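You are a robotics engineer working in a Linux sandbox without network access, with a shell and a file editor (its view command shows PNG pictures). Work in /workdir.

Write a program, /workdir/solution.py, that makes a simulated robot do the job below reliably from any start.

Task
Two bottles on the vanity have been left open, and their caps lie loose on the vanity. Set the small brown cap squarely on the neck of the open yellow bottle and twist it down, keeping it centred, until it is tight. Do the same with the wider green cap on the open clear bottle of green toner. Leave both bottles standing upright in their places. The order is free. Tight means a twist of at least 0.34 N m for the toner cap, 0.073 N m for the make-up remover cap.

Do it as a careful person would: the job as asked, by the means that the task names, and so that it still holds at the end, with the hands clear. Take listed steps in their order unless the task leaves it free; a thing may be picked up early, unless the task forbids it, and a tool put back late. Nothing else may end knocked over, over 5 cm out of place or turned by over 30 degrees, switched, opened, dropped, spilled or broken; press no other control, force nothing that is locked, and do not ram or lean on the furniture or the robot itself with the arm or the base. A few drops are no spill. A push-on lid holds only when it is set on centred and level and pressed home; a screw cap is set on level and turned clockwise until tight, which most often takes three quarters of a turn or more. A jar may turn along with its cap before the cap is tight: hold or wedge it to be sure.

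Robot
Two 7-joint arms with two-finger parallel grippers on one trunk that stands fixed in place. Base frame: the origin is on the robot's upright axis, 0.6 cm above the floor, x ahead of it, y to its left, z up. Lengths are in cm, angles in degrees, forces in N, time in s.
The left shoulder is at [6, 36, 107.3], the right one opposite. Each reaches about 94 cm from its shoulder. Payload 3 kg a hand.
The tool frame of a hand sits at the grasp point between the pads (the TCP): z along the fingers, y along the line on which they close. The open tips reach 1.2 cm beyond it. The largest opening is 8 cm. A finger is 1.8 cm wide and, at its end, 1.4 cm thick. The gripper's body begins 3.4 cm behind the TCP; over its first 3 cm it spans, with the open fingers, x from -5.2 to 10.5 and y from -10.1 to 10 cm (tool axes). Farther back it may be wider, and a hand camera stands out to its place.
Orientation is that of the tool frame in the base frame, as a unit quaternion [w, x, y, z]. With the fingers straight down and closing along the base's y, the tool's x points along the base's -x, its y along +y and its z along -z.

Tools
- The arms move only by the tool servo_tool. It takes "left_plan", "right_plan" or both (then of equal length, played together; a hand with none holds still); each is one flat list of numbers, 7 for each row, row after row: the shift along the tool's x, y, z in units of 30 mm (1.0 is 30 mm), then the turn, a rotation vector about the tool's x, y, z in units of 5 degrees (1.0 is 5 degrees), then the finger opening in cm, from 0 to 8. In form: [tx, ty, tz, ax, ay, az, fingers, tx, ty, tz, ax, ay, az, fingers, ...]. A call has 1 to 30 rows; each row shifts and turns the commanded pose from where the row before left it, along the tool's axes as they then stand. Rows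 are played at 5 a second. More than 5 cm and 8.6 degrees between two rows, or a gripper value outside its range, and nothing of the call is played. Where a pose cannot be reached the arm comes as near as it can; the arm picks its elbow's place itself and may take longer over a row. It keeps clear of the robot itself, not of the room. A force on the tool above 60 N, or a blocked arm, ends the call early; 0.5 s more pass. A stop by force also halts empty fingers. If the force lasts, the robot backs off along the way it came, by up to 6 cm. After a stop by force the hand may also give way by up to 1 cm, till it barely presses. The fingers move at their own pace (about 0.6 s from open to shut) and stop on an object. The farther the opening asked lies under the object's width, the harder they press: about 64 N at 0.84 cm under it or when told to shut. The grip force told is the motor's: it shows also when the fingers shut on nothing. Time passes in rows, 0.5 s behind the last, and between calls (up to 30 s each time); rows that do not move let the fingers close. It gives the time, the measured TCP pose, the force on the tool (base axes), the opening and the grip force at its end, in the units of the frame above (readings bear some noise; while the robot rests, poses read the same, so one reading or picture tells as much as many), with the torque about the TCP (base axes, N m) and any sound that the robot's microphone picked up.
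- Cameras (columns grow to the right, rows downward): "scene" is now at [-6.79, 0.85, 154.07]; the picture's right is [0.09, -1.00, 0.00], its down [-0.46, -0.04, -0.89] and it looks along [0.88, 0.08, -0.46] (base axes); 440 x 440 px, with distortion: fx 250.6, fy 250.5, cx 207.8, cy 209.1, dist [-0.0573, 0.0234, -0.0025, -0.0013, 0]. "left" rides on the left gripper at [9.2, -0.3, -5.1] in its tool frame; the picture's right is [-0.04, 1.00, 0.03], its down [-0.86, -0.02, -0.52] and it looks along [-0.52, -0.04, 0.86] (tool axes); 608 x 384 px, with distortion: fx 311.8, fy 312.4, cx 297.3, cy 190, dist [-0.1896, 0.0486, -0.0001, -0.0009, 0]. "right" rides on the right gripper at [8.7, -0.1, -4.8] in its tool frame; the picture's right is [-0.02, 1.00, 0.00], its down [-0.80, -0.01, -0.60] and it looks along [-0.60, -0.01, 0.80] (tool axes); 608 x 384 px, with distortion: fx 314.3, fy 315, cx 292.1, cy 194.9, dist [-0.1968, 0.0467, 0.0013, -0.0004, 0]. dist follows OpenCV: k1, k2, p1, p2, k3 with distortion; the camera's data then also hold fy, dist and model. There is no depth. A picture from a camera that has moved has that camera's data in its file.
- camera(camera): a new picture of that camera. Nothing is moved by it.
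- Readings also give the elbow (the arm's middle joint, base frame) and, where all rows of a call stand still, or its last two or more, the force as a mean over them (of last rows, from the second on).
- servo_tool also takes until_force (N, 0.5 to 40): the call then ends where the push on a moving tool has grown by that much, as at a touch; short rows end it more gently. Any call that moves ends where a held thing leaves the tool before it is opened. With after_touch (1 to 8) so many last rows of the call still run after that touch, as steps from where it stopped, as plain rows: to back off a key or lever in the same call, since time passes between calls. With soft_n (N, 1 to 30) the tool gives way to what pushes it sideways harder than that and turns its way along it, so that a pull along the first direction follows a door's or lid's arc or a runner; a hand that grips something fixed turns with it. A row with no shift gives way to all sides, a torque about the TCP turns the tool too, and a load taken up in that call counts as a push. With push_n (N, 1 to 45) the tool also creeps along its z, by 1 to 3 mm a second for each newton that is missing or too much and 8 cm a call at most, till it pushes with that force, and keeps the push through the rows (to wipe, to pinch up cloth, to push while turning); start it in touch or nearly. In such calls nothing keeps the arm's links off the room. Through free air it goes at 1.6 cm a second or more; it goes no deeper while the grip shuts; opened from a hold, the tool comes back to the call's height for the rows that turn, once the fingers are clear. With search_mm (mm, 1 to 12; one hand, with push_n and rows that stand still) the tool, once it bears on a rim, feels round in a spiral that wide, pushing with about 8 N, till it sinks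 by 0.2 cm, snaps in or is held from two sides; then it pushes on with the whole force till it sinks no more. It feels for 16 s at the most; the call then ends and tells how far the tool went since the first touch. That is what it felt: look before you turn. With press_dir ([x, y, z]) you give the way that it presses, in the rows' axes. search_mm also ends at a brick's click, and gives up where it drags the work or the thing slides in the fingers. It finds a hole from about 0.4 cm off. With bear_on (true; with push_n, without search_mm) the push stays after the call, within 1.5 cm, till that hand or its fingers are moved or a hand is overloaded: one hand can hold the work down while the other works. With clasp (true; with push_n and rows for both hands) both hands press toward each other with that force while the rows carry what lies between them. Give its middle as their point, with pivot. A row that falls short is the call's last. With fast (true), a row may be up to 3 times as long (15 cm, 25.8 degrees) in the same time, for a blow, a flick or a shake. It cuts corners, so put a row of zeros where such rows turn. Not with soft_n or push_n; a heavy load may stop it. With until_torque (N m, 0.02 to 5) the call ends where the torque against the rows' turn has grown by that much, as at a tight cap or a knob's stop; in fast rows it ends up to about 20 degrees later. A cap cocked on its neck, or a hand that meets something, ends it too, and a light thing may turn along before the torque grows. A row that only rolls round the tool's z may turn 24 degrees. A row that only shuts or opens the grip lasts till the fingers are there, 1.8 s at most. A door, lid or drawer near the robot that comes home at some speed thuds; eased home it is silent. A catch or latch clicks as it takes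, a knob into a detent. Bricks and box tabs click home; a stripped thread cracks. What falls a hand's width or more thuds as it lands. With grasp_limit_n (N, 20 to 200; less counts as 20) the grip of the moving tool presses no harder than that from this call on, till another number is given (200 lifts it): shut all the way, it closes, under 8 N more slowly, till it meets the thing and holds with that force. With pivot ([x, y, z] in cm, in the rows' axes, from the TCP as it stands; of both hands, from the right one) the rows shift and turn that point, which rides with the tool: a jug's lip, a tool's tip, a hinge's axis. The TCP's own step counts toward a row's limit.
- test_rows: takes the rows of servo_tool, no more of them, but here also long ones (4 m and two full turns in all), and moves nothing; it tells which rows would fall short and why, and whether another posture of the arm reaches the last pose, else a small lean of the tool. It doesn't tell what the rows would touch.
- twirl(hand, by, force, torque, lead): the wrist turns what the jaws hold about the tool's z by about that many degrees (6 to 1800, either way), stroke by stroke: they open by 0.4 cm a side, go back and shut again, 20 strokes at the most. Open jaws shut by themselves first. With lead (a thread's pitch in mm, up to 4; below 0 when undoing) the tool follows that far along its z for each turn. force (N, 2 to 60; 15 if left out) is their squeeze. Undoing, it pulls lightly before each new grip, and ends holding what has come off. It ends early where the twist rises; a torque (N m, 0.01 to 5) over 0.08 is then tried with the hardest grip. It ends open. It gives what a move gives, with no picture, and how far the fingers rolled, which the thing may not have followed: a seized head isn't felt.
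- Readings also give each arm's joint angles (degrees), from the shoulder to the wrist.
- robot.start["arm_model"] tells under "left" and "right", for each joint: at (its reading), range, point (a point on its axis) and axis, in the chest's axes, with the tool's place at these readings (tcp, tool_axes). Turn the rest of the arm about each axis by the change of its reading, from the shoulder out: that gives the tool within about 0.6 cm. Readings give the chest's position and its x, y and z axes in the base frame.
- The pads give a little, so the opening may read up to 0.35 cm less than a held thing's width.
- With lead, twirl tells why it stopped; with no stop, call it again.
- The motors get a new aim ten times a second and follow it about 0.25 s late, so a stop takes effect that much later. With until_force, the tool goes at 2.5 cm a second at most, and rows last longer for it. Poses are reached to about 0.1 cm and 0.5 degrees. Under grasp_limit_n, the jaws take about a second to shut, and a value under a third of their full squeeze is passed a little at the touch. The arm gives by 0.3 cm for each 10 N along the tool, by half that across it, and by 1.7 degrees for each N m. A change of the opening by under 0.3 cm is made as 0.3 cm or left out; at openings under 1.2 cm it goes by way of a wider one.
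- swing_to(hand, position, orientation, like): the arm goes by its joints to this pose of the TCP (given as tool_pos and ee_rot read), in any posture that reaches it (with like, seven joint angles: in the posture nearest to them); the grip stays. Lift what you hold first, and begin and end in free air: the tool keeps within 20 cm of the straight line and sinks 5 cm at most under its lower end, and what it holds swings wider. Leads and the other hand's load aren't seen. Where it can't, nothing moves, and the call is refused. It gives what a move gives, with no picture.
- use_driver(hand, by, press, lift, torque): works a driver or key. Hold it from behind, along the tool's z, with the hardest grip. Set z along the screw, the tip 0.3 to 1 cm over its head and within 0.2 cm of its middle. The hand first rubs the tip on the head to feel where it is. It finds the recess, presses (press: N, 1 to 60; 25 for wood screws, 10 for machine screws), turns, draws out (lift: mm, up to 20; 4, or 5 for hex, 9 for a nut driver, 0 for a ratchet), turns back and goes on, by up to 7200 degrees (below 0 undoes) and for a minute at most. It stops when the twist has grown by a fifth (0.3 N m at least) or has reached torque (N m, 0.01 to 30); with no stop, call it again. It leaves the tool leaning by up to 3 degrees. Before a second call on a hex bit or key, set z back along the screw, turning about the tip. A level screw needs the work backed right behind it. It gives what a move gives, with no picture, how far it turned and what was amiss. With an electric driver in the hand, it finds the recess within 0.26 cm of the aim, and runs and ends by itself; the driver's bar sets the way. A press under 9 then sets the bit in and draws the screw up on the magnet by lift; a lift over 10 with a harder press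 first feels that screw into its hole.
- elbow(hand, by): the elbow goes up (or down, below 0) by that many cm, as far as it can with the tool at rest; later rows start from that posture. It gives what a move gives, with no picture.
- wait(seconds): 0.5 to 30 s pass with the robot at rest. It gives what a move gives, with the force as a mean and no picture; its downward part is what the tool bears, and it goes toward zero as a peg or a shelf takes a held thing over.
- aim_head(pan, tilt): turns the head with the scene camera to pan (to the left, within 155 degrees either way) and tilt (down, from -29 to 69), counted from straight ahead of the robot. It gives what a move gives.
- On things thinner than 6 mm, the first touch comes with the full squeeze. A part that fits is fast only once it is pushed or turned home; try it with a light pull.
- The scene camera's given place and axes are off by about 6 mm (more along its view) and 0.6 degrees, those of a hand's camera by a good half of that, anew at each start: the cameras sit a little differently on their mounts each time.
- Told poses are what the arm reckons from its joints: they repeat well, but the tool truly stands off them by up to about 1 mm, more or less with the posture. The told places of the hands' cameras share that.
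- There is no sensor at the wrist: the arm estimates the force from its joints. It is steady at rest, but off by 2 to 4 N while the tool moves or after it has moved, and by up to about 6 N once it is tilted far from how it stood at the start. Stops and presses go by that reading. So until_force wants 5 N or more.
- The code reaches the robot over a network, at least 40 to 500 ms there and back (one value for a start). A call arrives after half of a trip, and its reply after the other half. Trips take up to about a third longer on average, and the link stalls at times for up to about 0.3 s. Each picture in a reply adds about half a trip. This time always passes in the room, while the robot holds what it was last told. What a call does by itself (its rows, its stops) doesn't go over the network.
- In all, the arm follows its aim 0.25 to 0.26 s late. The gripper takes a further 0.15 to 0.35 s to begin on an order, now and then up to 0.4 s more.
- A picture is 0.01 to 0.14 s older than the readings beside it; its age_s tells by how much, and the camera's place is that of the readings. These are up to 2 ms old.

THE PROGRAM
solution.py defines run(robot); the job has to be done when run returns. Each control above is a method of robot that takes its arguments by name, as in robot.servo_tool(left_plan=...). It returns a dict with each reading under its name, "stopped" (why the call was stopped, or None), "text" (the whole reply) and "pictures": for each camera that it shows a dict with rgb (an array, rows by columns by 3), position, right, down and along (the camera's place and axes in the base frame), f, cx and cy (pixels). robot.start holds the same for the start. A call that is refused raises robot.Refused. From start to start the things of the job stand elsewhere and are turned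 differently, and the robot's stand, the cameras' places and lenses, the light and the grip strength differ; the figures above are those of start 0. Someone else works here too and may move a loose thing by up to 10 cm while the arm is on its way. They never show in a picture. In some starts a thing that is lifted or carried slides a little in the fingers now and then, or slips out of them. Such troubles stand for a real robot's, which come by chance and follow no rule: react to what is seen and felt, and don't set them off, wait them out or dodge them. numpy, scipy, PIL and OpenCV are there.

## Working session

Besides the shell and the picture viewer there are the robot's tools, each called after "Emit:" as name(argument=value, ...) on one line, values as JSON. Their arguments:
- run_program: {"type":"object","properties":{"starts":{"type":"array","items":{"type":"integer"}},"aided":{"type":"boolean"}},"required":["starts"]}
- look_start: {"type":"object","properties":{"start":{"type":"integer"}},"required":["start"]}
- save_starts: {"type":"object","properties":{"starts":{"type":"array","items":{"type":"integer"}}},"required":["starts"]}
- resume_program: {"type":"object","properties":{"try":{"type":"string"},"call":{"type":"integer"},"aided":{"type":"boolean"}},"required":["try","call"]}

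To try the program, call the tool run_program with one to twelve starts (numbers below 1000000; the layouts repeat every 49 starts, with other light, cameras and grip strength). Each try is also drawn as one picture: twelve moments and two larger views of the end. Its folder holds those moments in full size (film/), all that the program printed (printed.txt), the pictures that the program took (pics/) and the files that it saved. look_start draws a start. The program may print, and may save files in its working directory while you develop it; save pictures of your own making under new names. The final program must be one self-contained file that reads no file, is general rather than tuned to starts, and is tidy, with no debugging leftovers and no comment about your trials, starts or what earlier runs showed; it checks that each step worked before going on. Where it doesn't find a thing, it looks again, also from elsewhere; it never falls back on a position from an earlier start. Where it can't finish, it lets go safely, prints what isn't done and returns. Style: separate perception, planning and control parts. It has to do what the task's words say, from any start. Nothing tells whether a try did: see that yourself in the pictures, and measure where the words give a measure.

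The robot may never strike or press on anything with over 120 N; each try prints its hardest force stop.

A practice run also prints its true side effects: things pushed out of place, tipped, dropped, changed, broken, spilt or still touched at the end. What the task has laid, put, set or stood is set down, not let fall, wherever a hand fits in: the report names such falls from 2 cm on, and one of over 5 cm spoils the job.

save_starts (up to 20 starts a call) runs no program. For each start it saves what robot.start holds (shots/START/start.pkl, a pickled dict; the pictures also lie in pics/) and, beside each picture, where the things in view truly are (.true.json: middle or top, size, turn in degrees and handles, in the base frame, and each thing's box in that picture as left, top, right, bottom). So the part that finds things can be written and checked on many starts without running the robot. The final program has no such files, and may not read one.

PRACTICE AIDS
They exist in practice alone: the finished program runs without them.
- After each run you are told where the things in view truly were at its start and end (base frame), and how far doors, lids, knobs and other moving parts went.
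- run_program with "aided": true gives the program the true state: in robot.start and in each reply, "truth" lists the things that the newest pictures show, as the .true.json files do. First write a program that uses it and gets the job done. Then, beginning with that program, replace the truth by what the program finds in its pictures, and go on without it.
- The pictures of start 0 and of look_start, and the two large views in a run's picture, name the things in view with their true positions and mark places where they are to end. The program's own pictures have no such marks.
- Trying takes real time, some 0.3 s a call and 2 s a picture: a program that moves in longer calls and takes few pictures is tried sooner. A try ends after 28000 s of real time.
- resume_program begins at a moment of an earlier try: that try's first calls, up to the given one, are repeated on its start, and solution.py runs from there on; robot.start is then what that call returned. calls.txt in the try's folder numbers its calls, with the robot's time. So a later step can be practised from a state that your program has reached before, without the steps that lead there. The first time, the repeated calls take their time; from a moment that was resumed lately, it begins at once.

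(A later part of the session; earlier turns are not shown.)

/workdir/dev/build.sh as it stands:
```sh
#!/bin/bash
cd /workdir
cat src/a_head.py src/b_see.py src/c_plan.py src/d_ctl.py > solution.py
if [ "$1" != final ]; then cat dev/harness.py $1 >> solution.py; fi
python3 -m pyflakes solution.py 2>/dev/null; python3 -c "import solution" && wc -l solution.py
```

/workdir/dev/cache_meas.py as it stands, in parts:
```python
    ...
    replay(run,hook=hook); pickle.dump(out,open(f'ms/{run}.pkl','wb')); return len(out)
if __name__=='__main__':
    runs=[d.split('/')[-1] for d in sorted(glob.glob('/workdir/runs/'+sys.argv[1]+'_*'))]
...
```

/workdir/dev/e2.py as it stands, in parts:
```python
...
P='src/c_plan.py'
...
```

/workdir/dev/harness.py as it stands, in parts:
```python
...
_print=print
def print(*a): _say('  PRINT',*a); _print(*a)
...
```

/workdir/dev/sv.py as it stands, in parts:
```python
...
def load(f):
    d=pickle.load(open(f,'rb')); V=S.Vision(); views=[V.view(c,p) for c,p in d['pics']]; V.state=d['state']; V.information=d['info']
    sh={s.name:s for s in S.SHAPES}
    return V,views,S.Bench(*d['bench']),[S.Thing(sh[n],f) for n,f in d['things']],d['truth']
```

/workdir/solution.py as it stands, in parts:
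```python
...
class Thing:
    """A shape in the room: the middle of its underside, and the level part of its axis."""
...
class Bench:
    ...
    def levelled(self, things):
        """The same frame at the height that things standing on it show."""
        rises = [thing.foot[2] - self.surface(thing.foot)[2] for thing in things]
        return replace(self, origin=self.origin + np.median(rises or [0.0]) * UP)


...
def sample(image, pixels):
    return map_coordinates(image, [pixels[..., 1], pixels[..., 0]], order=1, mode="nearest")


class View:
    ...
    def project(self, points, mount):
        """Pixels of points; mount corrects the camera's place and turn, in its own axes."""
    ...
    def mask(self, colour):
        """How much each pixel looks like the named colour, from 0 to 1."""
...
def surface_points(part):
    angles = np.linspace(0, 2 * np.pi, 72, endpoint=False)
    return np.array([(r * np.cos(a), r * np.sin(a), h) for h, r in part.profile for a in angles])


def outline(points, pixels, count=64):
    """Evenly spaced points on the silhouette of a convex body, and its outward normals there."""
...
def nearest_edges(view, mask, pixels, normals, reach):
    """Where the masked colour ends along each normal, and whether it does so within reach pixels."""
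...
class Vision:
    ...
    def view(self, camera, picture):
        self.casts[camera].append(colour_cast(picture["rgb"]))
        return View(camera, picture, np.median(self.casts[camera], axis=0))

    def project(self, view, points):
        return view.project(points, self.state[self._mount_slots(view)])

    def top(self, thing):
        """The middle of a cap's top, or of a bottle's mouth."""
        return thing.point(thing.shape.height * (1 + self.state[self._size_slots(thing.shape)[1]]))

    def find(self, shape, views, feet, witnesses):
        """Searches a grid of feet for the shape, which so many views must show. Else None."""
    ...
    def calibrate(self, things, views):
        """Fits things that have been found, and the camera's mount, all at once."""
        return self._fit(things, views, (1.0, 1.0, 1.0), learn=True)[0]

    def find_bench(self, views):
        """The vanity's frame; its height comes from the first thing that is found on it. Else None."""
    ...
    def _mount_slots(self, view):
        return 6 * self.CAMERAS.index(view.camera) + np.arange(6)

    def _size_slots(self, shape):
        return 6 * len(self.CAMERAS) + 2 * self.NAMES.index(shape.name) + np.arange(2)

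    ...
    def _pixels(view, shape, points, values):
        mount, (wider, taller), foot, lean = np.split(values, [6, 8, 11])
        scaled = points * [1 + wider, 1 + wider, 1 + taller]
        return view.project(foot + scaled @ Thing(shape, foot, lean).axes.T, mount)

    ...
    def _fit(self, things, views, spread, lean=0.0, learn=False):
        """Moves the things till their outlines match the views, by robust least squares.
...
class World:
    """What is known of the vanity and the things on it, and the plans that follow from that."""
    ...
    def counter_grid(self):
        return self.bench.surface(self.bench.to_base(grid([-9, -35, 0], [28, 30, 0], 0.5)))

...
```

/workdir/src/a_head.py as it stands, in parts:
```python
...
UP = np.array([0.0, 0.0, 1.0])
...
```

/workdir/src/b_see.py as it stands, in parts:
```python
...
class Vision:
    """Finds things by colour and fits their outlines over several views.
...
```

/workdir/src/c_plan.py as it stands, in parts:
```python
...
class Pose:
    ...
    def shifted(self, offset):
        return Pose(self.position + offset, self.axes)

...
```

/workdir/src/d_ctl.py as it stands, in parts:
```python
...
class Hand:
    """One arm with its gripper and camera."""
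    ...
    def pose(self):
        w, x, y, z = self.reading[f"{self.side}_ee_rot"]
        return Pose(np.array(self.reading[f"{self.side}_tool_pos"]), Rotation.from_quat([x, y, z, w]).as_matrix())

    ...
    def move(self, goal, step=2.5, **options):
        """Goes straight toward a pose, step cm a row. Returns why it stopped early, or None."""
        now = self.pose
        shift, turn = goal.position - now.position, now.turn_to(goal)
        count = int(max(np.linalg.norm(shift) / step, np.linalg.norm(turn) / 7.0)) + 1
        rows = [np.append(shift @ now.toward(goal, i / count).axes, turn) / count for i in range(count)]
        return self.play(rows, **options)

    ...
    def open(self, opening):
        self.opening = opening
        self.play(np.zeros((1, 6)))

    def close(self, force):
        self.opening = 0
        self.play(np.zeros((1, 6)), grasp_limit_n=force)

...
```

Emit:
run_program(starts=[46,47,48])

```text
start 46: the program ran to its end; ended at 588 s after 339 calls; force stops 0; side effects: toner/cap on the floor; picture: runs/026_start46/film.png
truly, at the start (base frame, cm): make-up remover bottle middle [78.4, 9.5, 94.0], turned -20.0 degrees; toner bottle middle [71.3, 10.1, 94.8], turned 153.0 degrees; make-up remover cap middle [66.3, -12.1, 87.6], turned -87.0 degrees; toner cap middle [59.5, -0.6, 87.6], turned -92.0 degrees; emery board middle [91.9, 6.6, 115.6], turned 95.0 degrees
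truly, at the end (base frame, cm): make-up remover bottle middle [78.4, 9.4, 94.0], turned -29.0 degrees; toner bottle middle [71.1, 9.5, 94.8], turned 160.0 degrees; make-up remover cap middle [78.4, 9.4, 101.4], turned 42.0 degrees; mascara middle [94.8, -11.1, 119.0], turned -87.0 degrees; tail comb middle [78.3, -13.1, 86.6], turned -178.0 degrees; lipstick cap middle [94.1, -8.9, 118.2], turned -117.0 degrees
truly, parts that move: tweezers arm turns from 0 (shut) to 5 (open) degrees: -0 at the start, -0 to -0 on the way, -0 at the end; tweezers arm turns from 0 (shut) to 5 (open) degrees: -0 at the start, -0 to -0 on the way, -0 at the end; tweezers arm turns from 0 (shut) to 5 (open) degrees: -0 at the start, -0 to -0 on the way, -0 at the end; organiser small upper drawer slides from 0 (shut) to 103 (open) mm: 0.2 at the start, 0.2 to 0.2 on the way, 0.2 at the end; blush compact lid turns from 0 (shut) to 125 (open) degrees: -0 at the start, -0 to -0 on the way, -0 at the end; blush compact lid turns from 0 (shut) to 125 (open) degrees: -0 at the start, -0 to -0 on the way, -0 at the end; organiser wide upper drawer slides from 0 (shut) to 103 (open) mm: 0.2 at the start, 0.2 to 0.2 on the way, 0.2 at the end; blush compact lid turns from 0 (shut) to 125 (open) degrees: -0 at the start, -0 to -0 on the way, -0 at the end
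close bottle: the right hand did not arrive (stopped in row 10 (right hand): the held thing left the tool; the commanded pose is now the measured one)
close bottle: the green cap was not found
The brown cap stopped against 0.25 N m after 262 degrees.
Not done: the green cap is not tight on the toner bottle

start 47: the program ran to its end; ended at 533 s after 295 calls; force stops 0; side effects: none; picture: runs/026_start47/film.png
truly, at the start (base frame, cm): make-up remover bottle middle [81.4, -0.6, 93.2], turned 159.0 degrees; toner bottle middle [74.5, 2.8, 94.0], turned -14.0 degrees; make-up remover cap middle [62.2, -17.6, 86.8], turned -96.0 degrees; toner cap middle [57.4, -7.5, 86.8], turned -94.0 degrees; eye pencil middle [69.0, -13.3, 86.0], turned -14.0 degrees; tweezers arm middle [67.1, -8.8, 86.0], turned to -0.0 degrees (shut 0.0, open 5.0); tweezers middle [67.0, -8.3, 86.0], turned -160.0 degrees; tweezers arm middle [68.4, -5.5, 86.0], turned to -0.0 degrees (shut 0.0, open 5.0); tweezers middle [68.3, -5.1, 86.0], turned -162.0 degrees; powder brush middle [75.5, -16.9, 87.1], turned 0.0 degrees; tail comb middle [73.9, -21.2, 85.8], turned 173.0 degrees; lipstick cap middle [91.5, -19.0, 117.2], turned -126.0 degrees; mascara middle [91.9, -21.0, 118.0], turned -96.0 degrees; lipstick cap middle [92.2, -17.0, 117.2], turned -126.0 degrees; lipstick cap middle [92.1, -14.8, 117.2], turned -126.0 degrees; lip pencil middle [78.2, -10.1, 86.0], turned 176.0 degrees
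truly, at the end (base frame, cm): make-up remover bottle middle [81.4, -0.6, 93.2], turned 155.0 degrees; toner bottle middle [74.9, 1.9, 94.0], turned -18.0 degrees; toner cap middle [74.9, 1.9, 101.2], turned 52.0 degrees; tail comb middle [73.9, -21.2, 85.8], turned 173.0 degrees
truly, parts that move: tweezers arm turns from 0 (shut) to 5 (open) degrees: -0 at the start, -0 to -0 on the way, -0 at the end; tweezers arm turns from 0 (shut) to 5 (open) degrees: -0 at the start, -0 to -0 on the way, -0 at the end; lens case right lid turns from 0 (shut) to 120 (open) degrees: -0 at the start, -0 to -0 on the way, -0 at the end; tweezers arm turns from 0 (shut) to 5 (open) degrees: -0 at the start, -0 to -0 on the way, -0 at the end; blush compact lid turns from 0 (shut) to 125 (open) degrees: -0 at the start, -0 to -0 on the way, -0 at the end; blush compact lid turns from 0 (shut) to 125 (open) degrees: -0 at the start, -0 to -0 on the way, -0 at the end; organiser wide upper drawer slides from 0 (shut) to 102 (open) mm: 0.6 at the start, 0.6 to 0.6 on the way, 0.6 at the end; eyeshadow quad lid turns from 0 (shut) to 125 (open) degrees: -0 at the start, -0 to -0 on the way, -0 at the end
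The green cap stopped against 0.55 N m after 276 degrees.
The brown cap stopped against 0.25 N m after 271 degrees.
Both caps are tight and both bottles are back.

start 48: the program ran to its end; ended at 678 s after 373 calls; force stops 0; side effects: none; picture: runs/026_start48/film.png
truly, at the start (base frame, cm): make-up remover bottle middle [83.8, 4.6, 94.3], turned -11.0 degrees; toner bottle middle [76.6, 5.4, 95.1], turned -170.0 degrees; make-up remover cap middle [68.4, -14.6, 87.9], turned -90.0 degrees; toner cap middle [62.8, -5.4, 88.0], turned -92.0 degrees; eye pencil middle [75.0, -9.6, 87.1], turned -8.0 degrees; mascara middle [98.1, -15.7, 120.0], turned -90.0 degrees; lipstick cap middle [97.5, -13.6, 119.2], turned -120.0 degrees; tweezers arm middle [72.7, -5.3, 87.2], turned to -0.0 degrees (shut 0.0, open 5.0); tweezers middle [72.5, -4.9, 87.2], turned -154.0 degrees; lipstick cap middle [97.9, -11.4, 119.2], turned -120.0 degrees; tail comb middle [80.5, -16.9, 86.9], turned 179.0 degrees; lipstick cap middle [97.6, -9.2, 119.2], turned -120.0 degrees; powder brush middle [81.6, -12.5, 88.2], turned 6.0 degrees; tweezers arm middle [73.7, -2.0, 87.2], turned to -0.0 degrees (shut 0.0, open 5.0); tweezers middle [73.5, -1.6, 87.2], turned -156.0 degrees; false lashes box middle [97.5, -11.6, 105.6], turned -90.0 degrees
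truly, at the end (base frame, cm): make-up remover bottle middle [83.9, 4.5, 94.3], turned -10.0 degrees; toner bottle middle [76.7, 5.1, 95.1], turned -170.0 degrees; toner cap middle [76.7, 5.1, 102.4], turned 42.0 degrees; make-up remover cap middle [83.9, 4.5, 101.8], turned 130.0 degrees; tail comb middle [80.4, -16.8, 86.9], turned -173.0 degrees
truly, parts that move: tweezers arm turns from 0 (shut) to 5 (open) degrees: -0 at the start, -0 to -0 on the way, -0 at the end; tweezers arm turns from 0 (shut) to 5 (open) degrees: -0 at the start, -0 to -0 on the way, -0 at the end; blush compact lid turns from 0 (shut) to 125 (open) degrees: -0 at the start, -0 to -0 on the way, -0 at the end; organiser small upper drawer slides from 0 (shut) to 105 (open) mm: 0.3 at the start, 0.3 to 0.3 on the way, 0.3 at the end; blush compact lid turns from 0 (shut) to 125 (open) degrees: -0 at the start, -0 to -0 on the way, -0 at the end; blush compact lid turns from 0 (shut) to 125 (open) degrees: -0 at the start, -0 to -0 on the way, -0 at the end; organiser wide upper drawer slides from 0 (shut) to 105 (open) mm: 0.5 at the start, 0.5 to 0.5 on the way, 0.5 at the end; tweezers arm turns from 0 (shut) to 5 (open) degrees: -0 at the start, -0 to -0 on the way, -0 at the end
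The green cap stopped against 0.55 N m after 271 degrees.
close bottle: the right hand did not arrive (stopped in row 5 (right hand): the held thing left the tool; the commanded pose is now the measured one)
close bottle: the right hand did not arrive (stopped in row 5 (right hand): the held thing left the tool; the commanded pose is now the measured one)
The brown cap stopped against 0.25 N m after 272 degrees.
Both caps are tight and both bottles are back.
```

```bash
cd /workdir && md5sum solution.py && cp solution.py dev/final_v1.py && for n in 46 47 48; do echo $n: $(ls runs/026_start$n/pics | grep png | sed 's/_left.png/l/;s/_right.png/r/;s/_scene.png/s/' | tr '\n' ' '); done; ls runs/026_start46/film; grep -l "held thing left" runs/*/printed.txt; grep -h "held thing left" runs/*/printed.txt | cut -c1-100; for f in $(grep -l "held thing left" runs/*/trace.txt); do echo $f; grep -B2 -A8 "STOP the held thing" $f | grep -v "SEE\|PRINT\|look_from" | cut -c1-150; done
```

```text
9b5b9b5a75403cdd79a46da4638d83b7  solution.py
46: 000l 000r 000s 006r 010r 014r 017r 021r 025r 032r 035r 050r 059l 061r 065l 067r 085l 087r 089l 091r 095l 097r 107r 110r 114r 120r 123r 137r 141r 144r 147r 151r 154r 158r 161r 171r 174r 177r 181r 184r 187r 191r 194r 202l 204r 207l 210r 226l 228r 235l 237r 240l 242r 257l 259r 261l 263r 267l 269r 277r 281r 284r 289r 292r 305r 312r 349l 351r 357l 359r 362l 364r 382l 384r
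47: 000l 000r 000s 006r 010r 014r 017r 021r 024r 033l 035r 038l 041r 058l 060r 063l 065r 068l 071r 081r 084r 088r 094r 097r 116r 123r 162l 164r 171l 173r 177l 179r 195l 197r 200l 202r 205l 207r 216r 219r 222r 227r 231r 246r 258r 300l 302r 307l 309r 313l 315r 333l 335r
48: 000l 000r 000s 006r 010r 014r 017r 021r 025r 034l 036r 040l 042r 059l 062r 064l 066r 070l 072r 082r 086r 089r 095r 099r 111r 120r 160l 162r 164l 166r 170l 172r 185l 187r 194l 196r 199l 202r 217l 219r 221l 223r 227l 229r 237r 241r 244r 249r 252r 265r 268r 273r 276r 279r 285r 288r 300r 304r 308r 311r 314r 319r 323r 333r 344r 384l 386r 392l 394r 397l 399r 417l 419r
00_0s.png
01_25s.png
02_47s.png
03_87s.png
04_109s.png
05_139s.png
06_173s.png
07_218s.png
08_273s.png
09_382s.png
10_473s.png
11_588s.png
runs/014_start14/printed.txt
runs/016_start6/printed.txt
runs/016_start84/printed.txt
runs/025_start44/printed.txt
runs/025_start45/printed.txt
runs/026_start46/printed.txt
runs/026_start48/printed.txt
close bottle: the right hand did not arrive (stopped in row 1 (right hand): the held thing left the 
close bottle: the right hand did not arrive (stopped in row 5 (right hand): the held thing left the 
close bottle: the right hand did not arrive (stopped in row 4 (right hand): the held thing left the 
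close bottle: the right hand did not arrive (stopped in row 5 (right hand): the held thing left the 
close bottle: the right hand did not arrive (stopped in row 5 (right hand): the held thing left the 
close bottle: the right hand did not arrive (stopped in row 6 (right hand): the held thing left the 
close bottle: the right hand did not arrive (stopped in row 10 (right hand): the held thing left the
close bottle: the right hand did not arrive (stopped in row 5 (right hand): the held thing left the 
close bottle: the right hand did not arrive (stopped in row 5 (right hand): the held thing left the 
runs/012_start14/trace.txt
runs/014_start14/trace.txt
429 577.7 close_bottle/raise_cap R [65.35 -2.2  90.57] F [-0.8  1.   0. ] g 2.48   
430 579.0 close_bottle/raise_cap R [66.61  0.99 90.66] F [-1.8  0.6  0.5] g 2.51   
431 579.6 close_bottle/raise_cap R [66.61  0.99 91.03] F [-2.2 -0.2  0.9] g 1.16   STOP the held thing left the tool; the commanded pose is now the 
433 582.1 close_bottle/put_cap_down R [66.6   0.98 91.02] F [-2.  -0.2  0.8] g 3.89   
     TRUE make-up remover cap [66.3, 1.0, 86.6] -89.0 0
441 594.7 close_bottle/measure_mouth R [ 58.42  13.79 110.04] F [-1.7  1.7  2.7] g 3.89   
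runs/016_start6/trace.txt
81 118.5 close_bottle/pick_cap R [60.41 -5.72 87.17] F [ 0.2 -0.1  0.4] g 5.4   
83 121.5 close_bottle/pick_cap R [60.4  -5.73 87.16] F [-0.5  0.3  0. ] g 3.95 {'grasp_limit_n': 25}  
84 123.1 close_bottle R [60.42 -5.7  93.7 ] F [ 0.9  0.1 -0.3] g 3.14   STOP the held thing left the tool; the commanded pose is now the 
86 125.5 close_bottle/put_cap_down R [60.41 -5.69 93.72] F [ 0.5 -0.4  0.1] g 5.45   
     TRUE toner cap [61.1, -5.7, 87.0] -97.0 0
94 138.0 close_bottle/measure_mouth R [ 62.33   4.79 110.58] F [ 0.1 -1.3  0.1] g 5.45   
runs/016_start84/trace.txt
82 116.5 close_bottle/pick_cap R [ 55.63 -10.16  86.78] F [-0.3  1.2 -0.6] g 5.38   
84 119.6 close_bottle/pick_cap R [ 55.63 -10.16  86.78] F [-0.2  1.  -0.5] g 3.94 {'grasp_limit_n': 25}  
85 121.0 close_bottle/seat_cap R [ 55.67 -10.24  92.29] F [0.7 0.9 0.8] g 2.65   STOP the held thing left the tool; the commanded pose is now the 
87 123.5 close_bottle/put_cap_down R [ 55.71 -10.27  92.32] F [1.2 2.4 1.6] g 5.42   
     TRUE toner cap [55.1, -10.0, 86.7] -96.0 0
95 135.1 close_bottle/measure_mouth R [ 57.38   1.36 110.31] F [ 0.6 -0.2 -0.5] g 5.42   
--
115 158.1 close_bottle/pick_cap R [55.11 -9.96 86.82] F [ 0.9  0.2 -0.3] g 5.42   
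117 161.3 close_bottle/pick_cap R [55.12 -9.95 86.83] F [ 0.8  0.1 -0.4] g 3.94 {'grasp_limit_n': 25}  
118 162.6 close_bottle/seat_cap R [55.11 -9.96 92.66] F [1.  0.5 0.6] g 2.96   STOP the held thing left the tool; the commanded pose is now the 
120 164.9 close_bottle/put_cap_down R [55.09 -9.94 92.64] F [0.7 0.1 0. ] g 5.34   
     TRUE toner cap [55.8, -10.4, 86.7] -107.0 0
128 176.6 close_bottle/measure_mouth R [ 57.5    1.38 110.35] F [ 0.6  0.7 -1. ] g 5.34   
```

```bash
cd /workdir/dev && cat > sheet.py <<'EOF'
import sys,glob
from PIL import Image,ImageDraw
# sheet.py out cols run:123r,61l ...
items=[]
for a in sys.argv[3:]:
    r,ks=a.split(':')
    for k in ks.split(','):
        c={'l':'left','r':'right'}[k[-1]]
        f=sorted(glob.glob(f'/workdir/runs/{r}/pics/*_{c}.png'))[-1] if k[:-1]=='last' else f'/workdir/runs/{r}/pics/{int(k[:-1]):03d}_{c}.png'
        items.append((f,r[4:]+' '+k))
cols,w,h=int(sys.argv[2]),405,256
S=Image.new('RGB',(cols*w,-(-len(items)//cols)*h))
for i,(f,t) in enumerate(items):
    im=Image.open(f).convert('RGB').rotate(180).resize((w,h)); ImageDraw.Draw(im).text((4,4),t,fill=(255,0,0)); S.paste(im,(i%cols*w,i//cols*h))
S.save(sys.argv[1])
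EOF
python3 sheet.py a.png 4 026_start46:123r,137r,141r,144r,382l 026_start47:333l 026_start48:252r,288r,314r,417l 026_start48:17r,304r
```

```text
(no output)
```

View /workdir/dev/a.png

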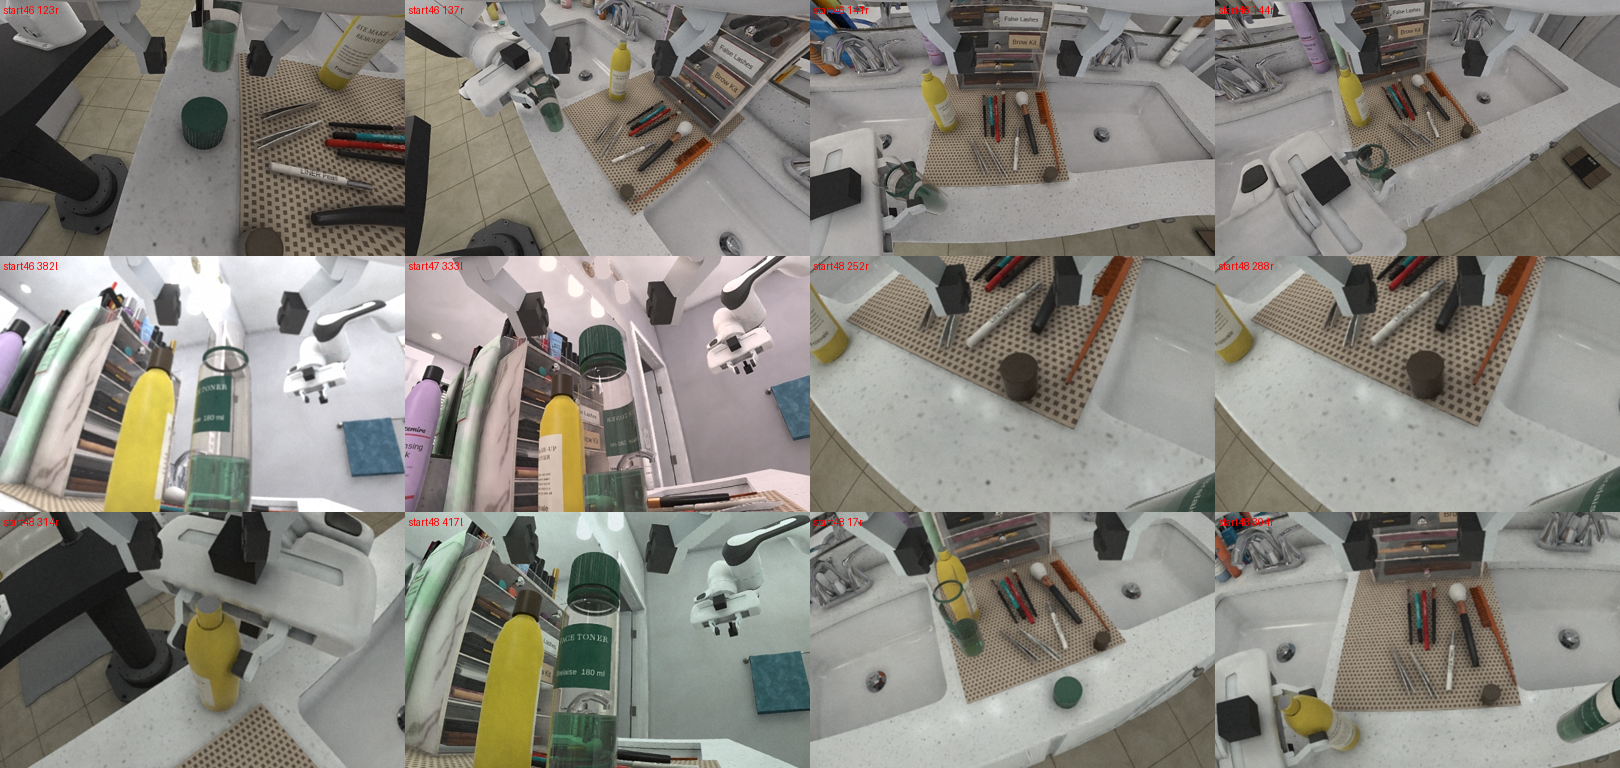

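```bash
cd /workdir && awk '$NF=="camera"{c++} c>=22 && c<=25{print c": "$0}' runs/026_start46/calls.txt | head -30; cat > dev/x_c.py <<'EOF'

# ---------------- experiment: the same lift with the hardest grip
def run(robot):
    v=Vision(); R=Hand(robot,'right',v); R.opening=R.gap
    _print('before',R.pose.position,R.gap)
    R.close(200); _print('closed',R.gap,R.reading['right_finger_force'])
    s=R.move(R.pose.shifted(20*UP),step=1.5); _print(R.pose.position,R.gap,s)
    R.robot.wait(seconds=2)
EOF
dev/build.sh dev/x_c.py
```

```text
22: 92 140.1 s camera
22: 93 141.7 s servo_tool
22: 94 144.5 s servo_tool
22: 95 146.9 s servo_tool
22: 96 148.0 s wait
23: 97 148.2 s camera
23: 98 150.3 s servo_tool
23: 99 151.5 s wait
24: 100 151.6 s camera
24: 101 153.2 s servo_tool
24: 102 155.2 s servo_tool
24: 103 156.1 s servo_tool
24: 104 157.2 s wait
24: 105 159.6 s servo_tool
24: 106 162.0 s servo_tool
24: 107 163.2 s wait
24: 108 164.6 s servo_tool
24: 109 166.7 s servo_tool
24: 110 168.5 s servo_tool
24: 111 169.7 s wait
25: 112 169.8 s camera
25: 113 172.3 s servo_tool
25: 114 173.5 s wait
1343 solution.py
```

Emit:
resume_program(try="026_start46", call=104)

```text
start 46: the program ran to its end; ended at 165 s after 3 calls; force stops 0; side effects: toner is still touched; toner/cap is still touched; picture: runs/027_start46/film.png
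truly, at the start (base frame, cm): make-up remover bottle middle [78.4, 9.5, 94.0], turned -20.0 degrees; toner bottle middle [71.3, 10.1, 94.8], turned 153.0 degrees; make-up remover cap middle [66.3, -12.1, 87.6], turned -87.0 degrees; toner cap middle [59.5, -0.6, 87.6], turned -92.0 degrees; emery board middle [91.9, 6.6, 115.6], turned 95.0 degrees
truly, at the end (base frame, cm): make-up remover bottle middle [78.4, 9.5, 94.0], turned -20.0 degrees; toner bottle middle [61.0, 8.6, 94.6], turned 158.0 degrees; toner cap middle [61.2, -2.6, 107.6], turned -32.0 degrees; tweezers middle [70.7, 2.1, 86.8], turned -153.0 degrees; tweezers arm middle [70.9, 1.7, 86.8], turned to -0.0 degrees (shut 0.0, open 5.0); tweezers middle [69.9, -1.4, 86.8], turned -151.0 degrees; tweezers arm middle [70.1, -1.8, 86.8], turned to -0.0 degrees (shut 0.0, open 5.0); eye pencil middle [72.5, -6.0, 86.8], turned -5.0 degrees; make-up remover cap middle [66.3, -12.1, 87.6], turned -87.0 degrees; lip brush middle [81.5, 1.4, 86.7], turned 7.0 degrees; eye pencil middle [81.1, -0.3, 86.8], turned -173.0 degrees; lip pencil middle [80.7, -1.5, 86.8], turned -175.0 degrees; eyeshadow brush middle [82.2, -3.1, 86.8], turned 1.0 degrees; powder brush middle [79.1, -8.6, 87.9], turned 9.0 degrees; woven vinyl mat middle [85.1, -0.8, 86.3], turned -87.0 degrees; tail comb middle [78.3, -13.1, 86.6], turned -178.0 degrees
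truly, parts that move: tweezers arm turns from 0 (shut) to 5 (open) degrees: -0 at the start, -0 to -0 on the way, -0 at the end; tweezers arm turns from 0 (shut) to 5 (open) degrees: -0 at the start, -0 to -0 on the way, -0 at the end; tweezers arm turns from 0 (shut) to 5 (open) degrees: -0 at the start, -0 to -0 on the way, -0 at the end; organiser small upper drawer slides from 0 (shut) to 103 (open) mm: 0.2 at the start, 0.2 to 0.2 on the way, 0.2 at the end; blush compact lid turns from 0 (shut) to 125 (open) degrees: -0 at the start, -0 to -0 on the way, -0 at the end; blush compact lid turns from 0 (shut) to 125 (open) degrees: -0 at the start, -0 to -0 on the way, -0 at the end; organiser wide upper drawer slides from 0 (shut) to 103 (open) mm: 0.2 at the start, 0.2 to 0.2 on the way, 0.2 at the end; blush compact lid turns from 0 (shut) to 125 (open) degrees: -0 at the start, -0 to -0 on the way, -0 at the end
before [61.   -2.62 87.88] 5.38
closed 3.89 35.3
[ 61.16  -2.61 107.91] 3.89 None
```

```bash
cd /workdir && sed -i 's/R.close(200)/R.close(25)/' dev/x_c.py && dev/build.sh dev/x_c.py
```

```text
1343 solution.py
```

Emit:
resume_program(try="026_start46", call=104)

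```text
start 46: the program ran to its end; ended at 166 s after 3 calls; force stops 0; side effects: toner is still touched; toner/cap is still touched; picture: runs/028_start46/film.png
truly, at the start (base frame, cm): make-up remover bottle middle [78.4, 9.5, 94.0], turned -20.0 degrees; toner bottle middle [71.3, 10.1, 94.8], turned 153.0 degrees; make-up remover cap middle [66.3, -12.1, 87.6], turned -87.0 degrees; toner cap middle [59.5, -0.6, 87.6], turned -92.0 degrees; emery board middle [91.9, 6.6, 115.6], turned 95.0 degrees
truly, at the end (base frame, cm): make-up remover bottle middle [78.4, 9.5, 94.0], turned -20.0 degrees; toner bottle middle [61.0, 8.6, 94.6], turned 158.0 degrees; toner cap middle [61.1, -2.6, 107.6], turned -32.0 degrees; tweezers middle [70.7, 2.1, 86.8], turned -153.0 degrees; tweezers arm middle [70.9, 1.7, 86.8], turned to -0.0 degrees (shut 0.0, open 5.0); tweezers middle [69.9, -1.4, 86.8], turned -151.0 degrees; tweezers arm middle [70.1, -1.8, 86.8], turned to -0.0 degrees (shut 0.0, open 5.0); eye pencil middle [72.5, -6.0, 86.8], turned -5.0 degrees; make-up remover cap middle [66.3, -12.1, 87.6], turned -87.0 degrees; lip brush middle [81.5, 1.4, 86.7], turned 7.0 degrees; eye pencil middle [81.1, -0.3, 86.8], turned -173.0 degrees; lip pencil middle [80.7, -1.5, 86.8], turned -175.0 degrees; eyeshadow brush middle [82.2, -3.1, 86.8], turned 1.0 degrees; powder brush middle [79.1, -8.6, 87.9], turned 9.0 degrees; woven vinyl mat middle [85.1, -0.8, 86.3], turned -87.0 degrees; tail comb middle [78.3, -13.1, 86.6], turned -178.0 degrees
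truly, parts that move: tweezers arm turns from 0 (shut) to 5 (open) degrees: -0 at the start, -0 to -0 on the way, -0 at the end; tweezers arm turns from 0 (shut) to 5 (open) degrees: -0 at the start, -0 to -0 on the way, -0 at the end
before [61.   -2.62 87.88] 5.38
closed 3.92 21.3
[ 61.09  -2.61 107.89] 3.92 None
```

```bash
cd /workdir && dev/build.sh final && md5sum solution.py runs/026_start46/solution.py && python3 - <<'EOF'
import json,numpy as np,solution as S
from PIL import Image
np.set_printoptions(suppress=True,precision=2)
def views(v,ks):
    return [v.view('right',dict(json.load(open(f'runs/025_start42/pics/{k:03d}_right.json')),rgb=np.array(Image.open(f'runs/025_start42/pics/{k:03d}_right.png').convert('RGB')))) for k in ks]
v=S.Vision(); sv=views(v,(6,10,14,17,21,25)); bench=v.find_bench(sv[:3]); W=S.World(11); W.bench=bench
th=v.calibrate([v.find(s,sv,W.counter_grid(),3) for s in S.SHAPES],sv); bench=bench.levelled(th)
for ks in ((219,222,225),(249,252,255)):
    vs=views(v,ks); P=np.array([x.position[:2] for x in vs])
    c=np.linalg.solve(2*(P[1:]-P[0]),(P[1:]**2).sum(1)-(P[0]**2).sum())
    g=S.Thing(S.REMOVER,np.array([*c,bench.origin[2]]))
    for spread,lean in (((.3,.3,.15),1.0),((.6,.6,.3),3.0)):
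        (b,),sup=v._fit([g],vs,spread,lean); print(ks,g.foot,b.foot,'top',v.top(b),'tilt %.1f'%b.tilt,sup)
EOF
grep -h "SEE measure yellow" runs/01[5-8]*/trace.txt | grep -E "sup \[[0-9. ]+ [0-9. ]+ [0-9. ]+\]" | python3 -c "
import sys,re,numpy as np
R=[]
for l in sys.stdin:
    s=[float(x) for x in re.search(r'sup \[(.*)\]',l).group(1).split()]
    if len(s)==3: R.append((max(s),float(re.search(r'tilt (\S+)',l).group(1))))
R=np.array(R); print(len(R),np.sort(R[:,0])[:8],np.sort(R[:,1])[-8:])"
```

```text
1268 solution.py
9b5b9b5a75403cdd79a46da4638d83b7  solution.py
9b5b9b5a75403cdd79a46da4638d83b7  runs/026_start46/solution.py
(219, 222, 225) [60.76 11.7  86.16] [60.74 11.44 86.14] top [ 60.75  11.59 101.3 ] tilt 0.6 [[0.25 0.3  0.39]]
(219, 222, 225) [60.76 11.7  86.16] [60.76 11.37 86.13] top [ 60.75  11.59 101.3 ] tilt 0.9 [[0.23 0.28 0.33]]
(249, 252, 255) [60.65 11.52 86.16] [60.76 11.5  86.14] top [ 60.75  11.62 101.3 ] tilt 0.4 [[0.25 0.31 0.3 ]]
(249, 252, 255) [60.65 11.52 86.16] [60.79 11.45 86.13] top [ 60.75  11.62 101.29] tilt 0.7 [[0.25 0.33 0.34]]
41 [0.39 0.42 0.44 0.45 0.47 0.53 0.55 0.55] [0.7 0.7 0.7 0.7 0.7 0.8 0.9 1. ]
```

```bash
cd /workdir && cat > dev/t42.py <<'EOF'
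import json,numpy as np,sys,cv2
sys.path.insert(0,'/workdir')
import solution as S
from PIL import Image
np.set_printoptions(suppress=True,precision=3,linewidth=200)
def views(v,ks):
    return [v.view('right',dict(json.load(open(f'/workdir/runs/025_start42/pics/{k:03d}_right.json')),rgb=np.array(Image.open(f'/workdir/runs/025_start42/pics/{k:03d}_right.png').convert('RGB')))) for k in ks]
v=S.Vision(); sv=views(v,(6,10,14,17,21,25)); bench=v.find_bench(sv[:3]); W=S.World(11); W.bench=bench
th=v.calibrate([v.find(s,sv,W.counter_grid(),3) for s in S.SHAPES],sv); bench=bench.levelled(th)
print(v.state, v._fit(th,sv,(1,1,1))[1])
vs=views(v,(249,252,255)); g=S.Thing(S.REMOVER,np.array([60.75,11.55,86.14]))
(b,),sup=v._fit([g],vs,(.3,.3,.15),1.0,learn=True); print(sup,v.state)
rows=[]
for w in vs:
    part=S.YELLOW_BODY; pts=S.surface_points(part)
    val=np.concatenate([v.state[v._mount_slots(w)],v.state[v._size_slots(b.shape)],b.foot,b.lean])
    px=v._pixels(w,b.shape,pts,val); rim,nor=S.outline(pts,px); px=v._pixels(w,b.shape,rim,val)
    e,f=S.nearest_edges(w,w.mask('yellow'),px,nor,2.5); miss=((e-px)*nor).sum(1)
    c=px.mean(0).astype(int); x0,y0=c[0]-75,max(c[1]-95,0); K=3
    ims=[]
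    for im in ((np.clip(w.rgb*190,0,255)).astype(np.uint8),np.repeat((w.mask('yellow')*255).astype(np.uint8)[...,None],3,2)):
        im=cv2.resize(im[y0:y0+190,x0:x0+150],None,fx=K,fy=K,interpolation=cv2.INTER_CUBIC)
        for p,ok,m in zip(px,f,miss): cv2.circle(im,tuple(int(q) for q in ((p-[x0,y0]+.5)*K)),2,(255,0,0) if not ok else (0,200,0) if abs(m)<1.5 else (0,80,255),-1)
        ims.append(im[::-1,::-1])
    rows.append(np.vstack(ims))
Image.fromarray(np.hstack(rows)).save('/workdir/dev/a.png')
EOF
python3 dev/t42.py
```

```text
[ 0.     0.     0.     0.     0.     0.     0.294 -0.334 -0.213  0.005 -0.005 -0.001  0.002  0.005 -0.001 -0.002 -0.008  0.     0.003  0.013] [[1.    1.    1.    1.    1.    1.   ]
 [0.547 0.734 0.594 0.516 0.734 0.594]
 [0.922 0.688 0.641 0.969 0.641 0.891]
 [0.891 0.891 1.    0.891 0.891 0.859]]
[[0.281 0.312 0.297]] [ 0.     0.     0.     0.     0.     0.     0.237 -0.335 -0.201  0.005 -0.004 -0.001  0.002  0.005 -0.002 -0.002 -0.008  0.001  0.003  0.013]
```

View /workdir/dev/a.png

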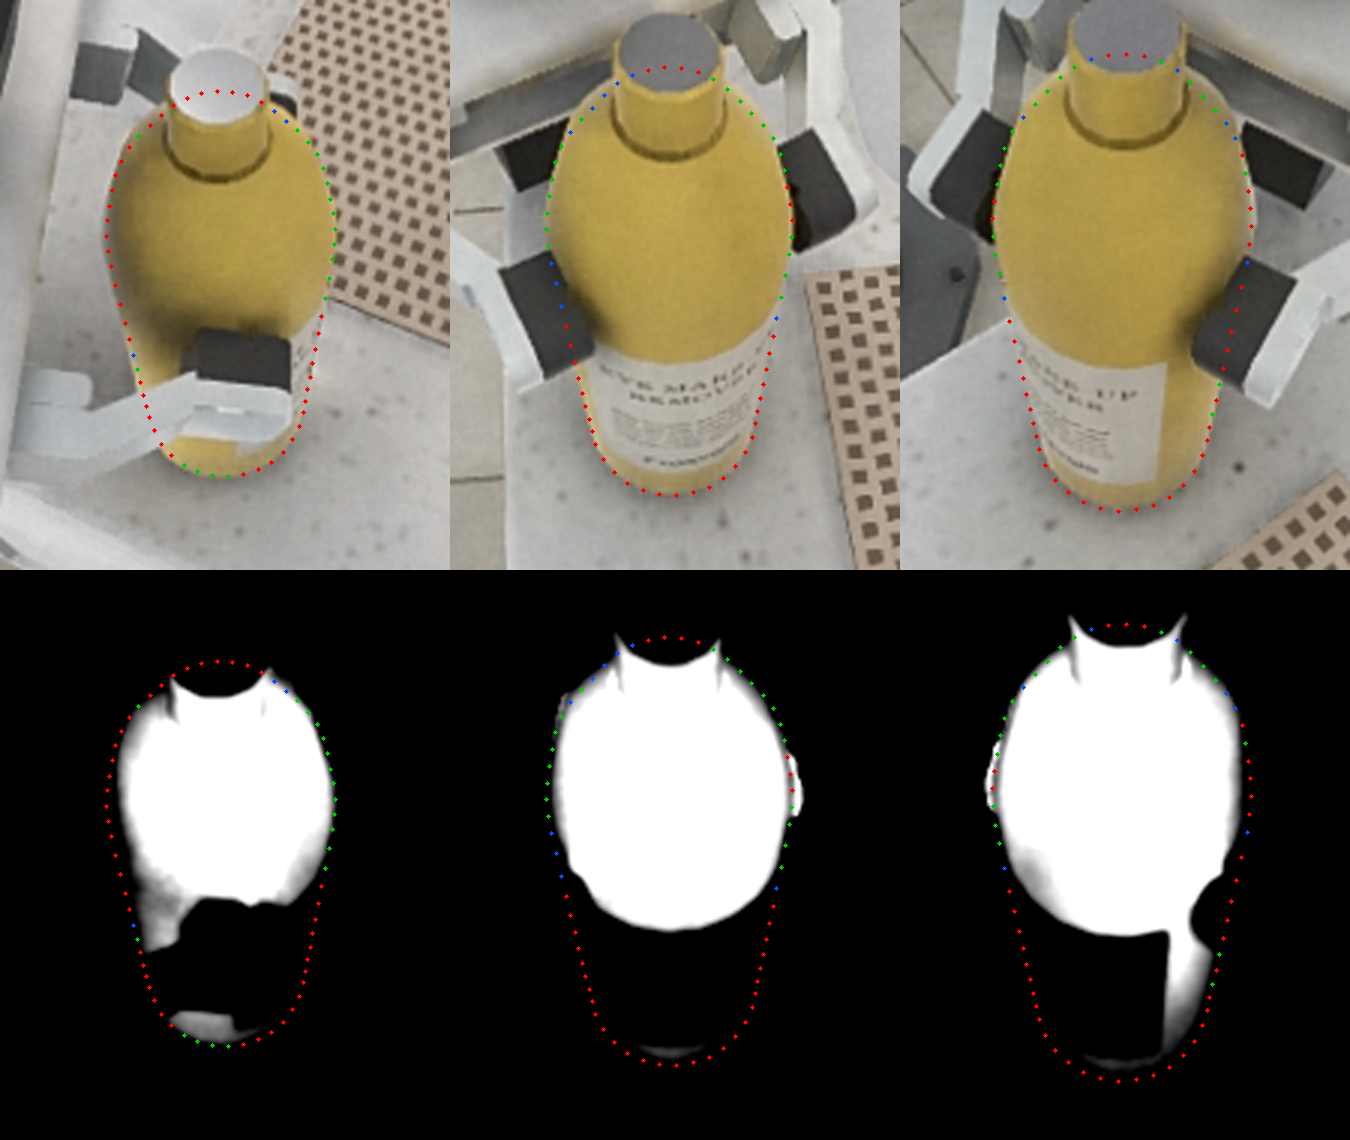

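```bash
cd /workdir && cat > dev/margins.py <<'EOF'
import json,numpy as np,sys,glob,os
os.environ['OMP_NUM_THREADS']='1'
sys.path.insert(0,'/workdir')
import solution as S
from dataclasses import replace
from PIL import Image
from multiprocessing import Pool
np.set_printoptions(suppress=True,precision=2,linewidth=200)
def one(d):
    fs=sorted(f for f in glob.glob(d+'/pics/*_right.json') if '/000_' not in f and 'true' not in f); J=[json.load(open(f)) for f in fs]
    v=S.Vision(); V=lambda i:v.view('right',dict(J[i],rgb=np.array(Image.open(fs[i][:-4]+'png').convert('RGB'))))
    sv=[V(i) for i in range(6)]; bench=v.find_bench(sv[:3])
    if not bench: return d[-11:]+' no bench'
    W=S.World(11); W.bench=bench
    fo=[v.find(s,sv,W.counter_grid(),3) for s in S.SHAPES]
    if not all(fo): return d[-11:]+' missing '+str([bool(f) for f in fo])
    sur=[np.sort(v._fit([t],sv,(1,1,.1))[1][0])[-3:].mean()/t.shape.proof for t in fo]
    th=v.calibrate(fo,sv); bench=bench.levelled(th); out=d[-11:]+' survey '+str(np.array(sur))
    hd=np.array([np.degrees(np.arctan2(j['along'][1],j['along'][0])) for j in J])
    for i in range(6,len(J)-2):
        if np.abs(hd[i:i+3]-[25,85,145]).max()<12:
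            vs=[V(k) for k in range(i,i+3)]; P=np.array([x.position[:2] for x in vs])
            c=np.linalg.solve(2*(P[1:]-P[0]),(P[1:]**2).sum(1)-(P[0]**2).sum()); foot=np.array([*c,bench.origin[2]])
            yellow=S.sample(vs[2].mask('yellow'),v.project(vs[2],foot[None]+12*S.UP))[0]>.5
            if yellow:
                out+=' | body %s'%v._fit([S.Thing(S.REMOVER,foot)],vs,(.3,.3,.15),1.)[1][0]+' neck %s'%v._fit([S.Thing(replace(S.REMOVER,telltale=1),foot)],vs,(.3,.3,.15),1.)[1][0]
                out+=' off %.2f'%max(v._fit([S.Thing(replace(S.REMOVER,telltale=1),foot+o)],vs,(.3,.3,.15),1.)[1].max() for o in ([3,0,0],[0,3,0],[-3,0,0],[0,-3,0]))
            else: out+=' | ring %.2f'%v._fit([S.Thing(S.TONER,foot)],vs,(.3,.3,.15),1.)[1].max()
    return out
if __name__=='__main__':
    ds=sum([sorted(glob.glob('/workdir/runs/%s_*'%a)) for a in sys.argv[1:]],[])
    with Pool(min(6,os.cpu_count())) as p:
        for o in p.imap(one,ds): print(o,flush=True)
EOF
timeout 560 python3 dev/margins.py 025 026 017; python3 - <<'EOF'
import re,glob,collections,numpy as np
D=collections.defaultdict(list)
for f in glob.glob('/workdir/runs/01[57]*/trace.txt'):
    for l in open(f):
        m=re.search(r'SEE measure (\w+ \w+) \[.*sup \[(.*)\]',l)
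        if m:
            s=[float(x) for x in m.group(2).split()]; D[m.group(1),len(s)==3].append(max(s))
for k,v in D.items(): print(k,len(v),np.sort(v)[:6],np.median(v))
EOF
```

```text
025_start36 survey [1.39 1.78 1.54 1.49] | ring 0.92 | body [0.52 0.8  0.64] neck [0.09 0.14 0.17] off 0.20
025_start37 survey [1.39 1.47 2.34 1.5 ] | ring 0.92 | body [0.5  0.75 0.62] neck [0.11 0.16 0.17] off 0.20
025_start38 survey [1.39 1.84 1.72 1.54] | ring 0.92 | body [0.59 0.61 0.53] neck [0.06 0.11 0.12] off 0.00
025_start39 survey [1.39 1.5  1.81 1.51] | ring 0.83 | body [0.59 0.62 0.69] neck [0.05 0.14 0.2 ] off 0.22
025_start40 survey [1.39 1.5  1.78 1.55] | ring 0.86 | body [0.44 0.52 0.55] neck [0.09 0.12 0.19] off 0.36
025_start41 missing [True, False, True, True]
025_start42 survey [1.39 1.38 2.3  1.51] | ring 0.89 | body [0.25 0.3  0.39] neck [0.08 0.17 0.16] off 0.20 | body [0.25 0.33 0.34] neck [0.06 0.2  0.12] off 0.23
025_start43 survey [1.39 1.53 2.24 1.56] | ring 0.88 | body [0.44 0.59 0.48] neck [0.08 0.16 0.22] off 0.19
025_start44 survey [1.39 1.55 1.91 1.39] | ring 0.91 | body [0.47 0.56 0.34] neck [0.06 0.17 0.17] off 0.25 | body [0.48 0.53 0.39] neck [0.08 0.16 0.17] off 0.27
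025_start45 survey [1.39 1.6  2.11 1.51] | ring 0.95 | ring 0.92 | body [0.44 0.83 0.62] neck [0.06 0.17 0.16] off 0.17
026_start46 survey [1.39 1.32 1.9  1.55] | ring 0.91 | body [0.41 0.55 0.58] neck [0.11 0.17 0.17] off 0.28
026_start47 survey [1.39 1.88 1.77 1.48] | ring 0.89 | body [0.45 0.73 0.55] neck [0.08 0.12 0.16] off 0.22
026_start48 survey [1.39 1.43 1.63 1.51] | ring 0.94 | body [0.38 0.53 0.36] neck [0.08 0.16 0.14] off 0.19 | body [0.39 0.52 0.31] neck [0.05 0.16 0.17] off 0.19 | body [0.48 0.5  0.34] neck [0.08 0.16 0.16] off 0.19
017_start12 survey [1.39 1.47 2.36 1.44] | ring 0.91 | body [0.48 0.47 0.45] neck [0.08 0.16 0.2 ] off 0.19
017_start14 survey [1.39 1.78 1.89 1.51] | ring 0.95 | body [0.64 0.56 0.48] neck [0.08 0.14 0.17] off 0.20
017_start15 survey [1.39 1.48 1.86 1.52] | ring 0.86 | body [0.38 0.58 0.39] neck [0.06 0.19 0.2 ] off 0.20
017_start18 survey [1.39 1.45 1.58 1.47] | ring 0.91 | body [0.47 0.72 0.62] neck [0.14 0.09 0.14] off 0.31
017_start19 survey [1.39 1.81 2.14 1.42] | ring 0.91 | body [0.3  0.39 0.41] neck [0.12 0.14 0.16] off 0.28
017_start21 survey [1.39 1.54 2.1  1.46] | ring 0.89 | body [0.58 0.73 0.61] neck [0.05 0.11 0.16] off 0.00
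017_start25 survey [1.39 1.66 1.55 1.49] | ring 0.86 | body [0.48 0.61 0.52] neck [0.06 0.14 0.11] off 0.19
017_start27 survey [1.39 1.48 1.88 1.52] | ring 0.94 | body [0.39 0.5  0.42] neck [0.08 0.11 0.19] off 0.31
017_start32 survey [1.39 1.44 2.16 1.57] | ring 0.94 | body [0.5  0.7  0.72] neck [0.06 0.14 0.17] off 0.31
017_start33 survey [1.39 1.49 1.86 1.57] | ring 0.86 | body [0.55 0.78 0.61] neck [0.09 0.12 0.19] off 0.00
017_start34 survey [1.39 1.48 1.67 1.53] | ring 0.86 | body [0.34 0.38 0.45] neck [0.08 0.14 0.12] off 0.27
017_start66 survey [1.39 1.46 1.61 1.58] | ring 0.91 | body [0.45 0.61 0.59] neck [0.12 0.19 0.2 ] off 0.30
('green cap', False) 93 [0.69 0.72 0.73 0.73 0.75 0.75] 0.94
('toner bottle', False) 246 [0.27 0.31 0.42 0.55 0.55 0.55] 0.84
('toner bottle', True) 25 [0.83 0.84 0.86 0.86 0.86 0.86] 0.89
('yellow bottle', False) 177 [0.55 0.58 0.58 0.66 0.66 0.66] 0.75
('yellow bottle', True) 24 [0.42 0.45 0.47 0.53 0.55 0.56] 0.64
('brown cap', False) 48 [0.58 0.61 0.64 0.66 0.66 0.67] 0.81
```

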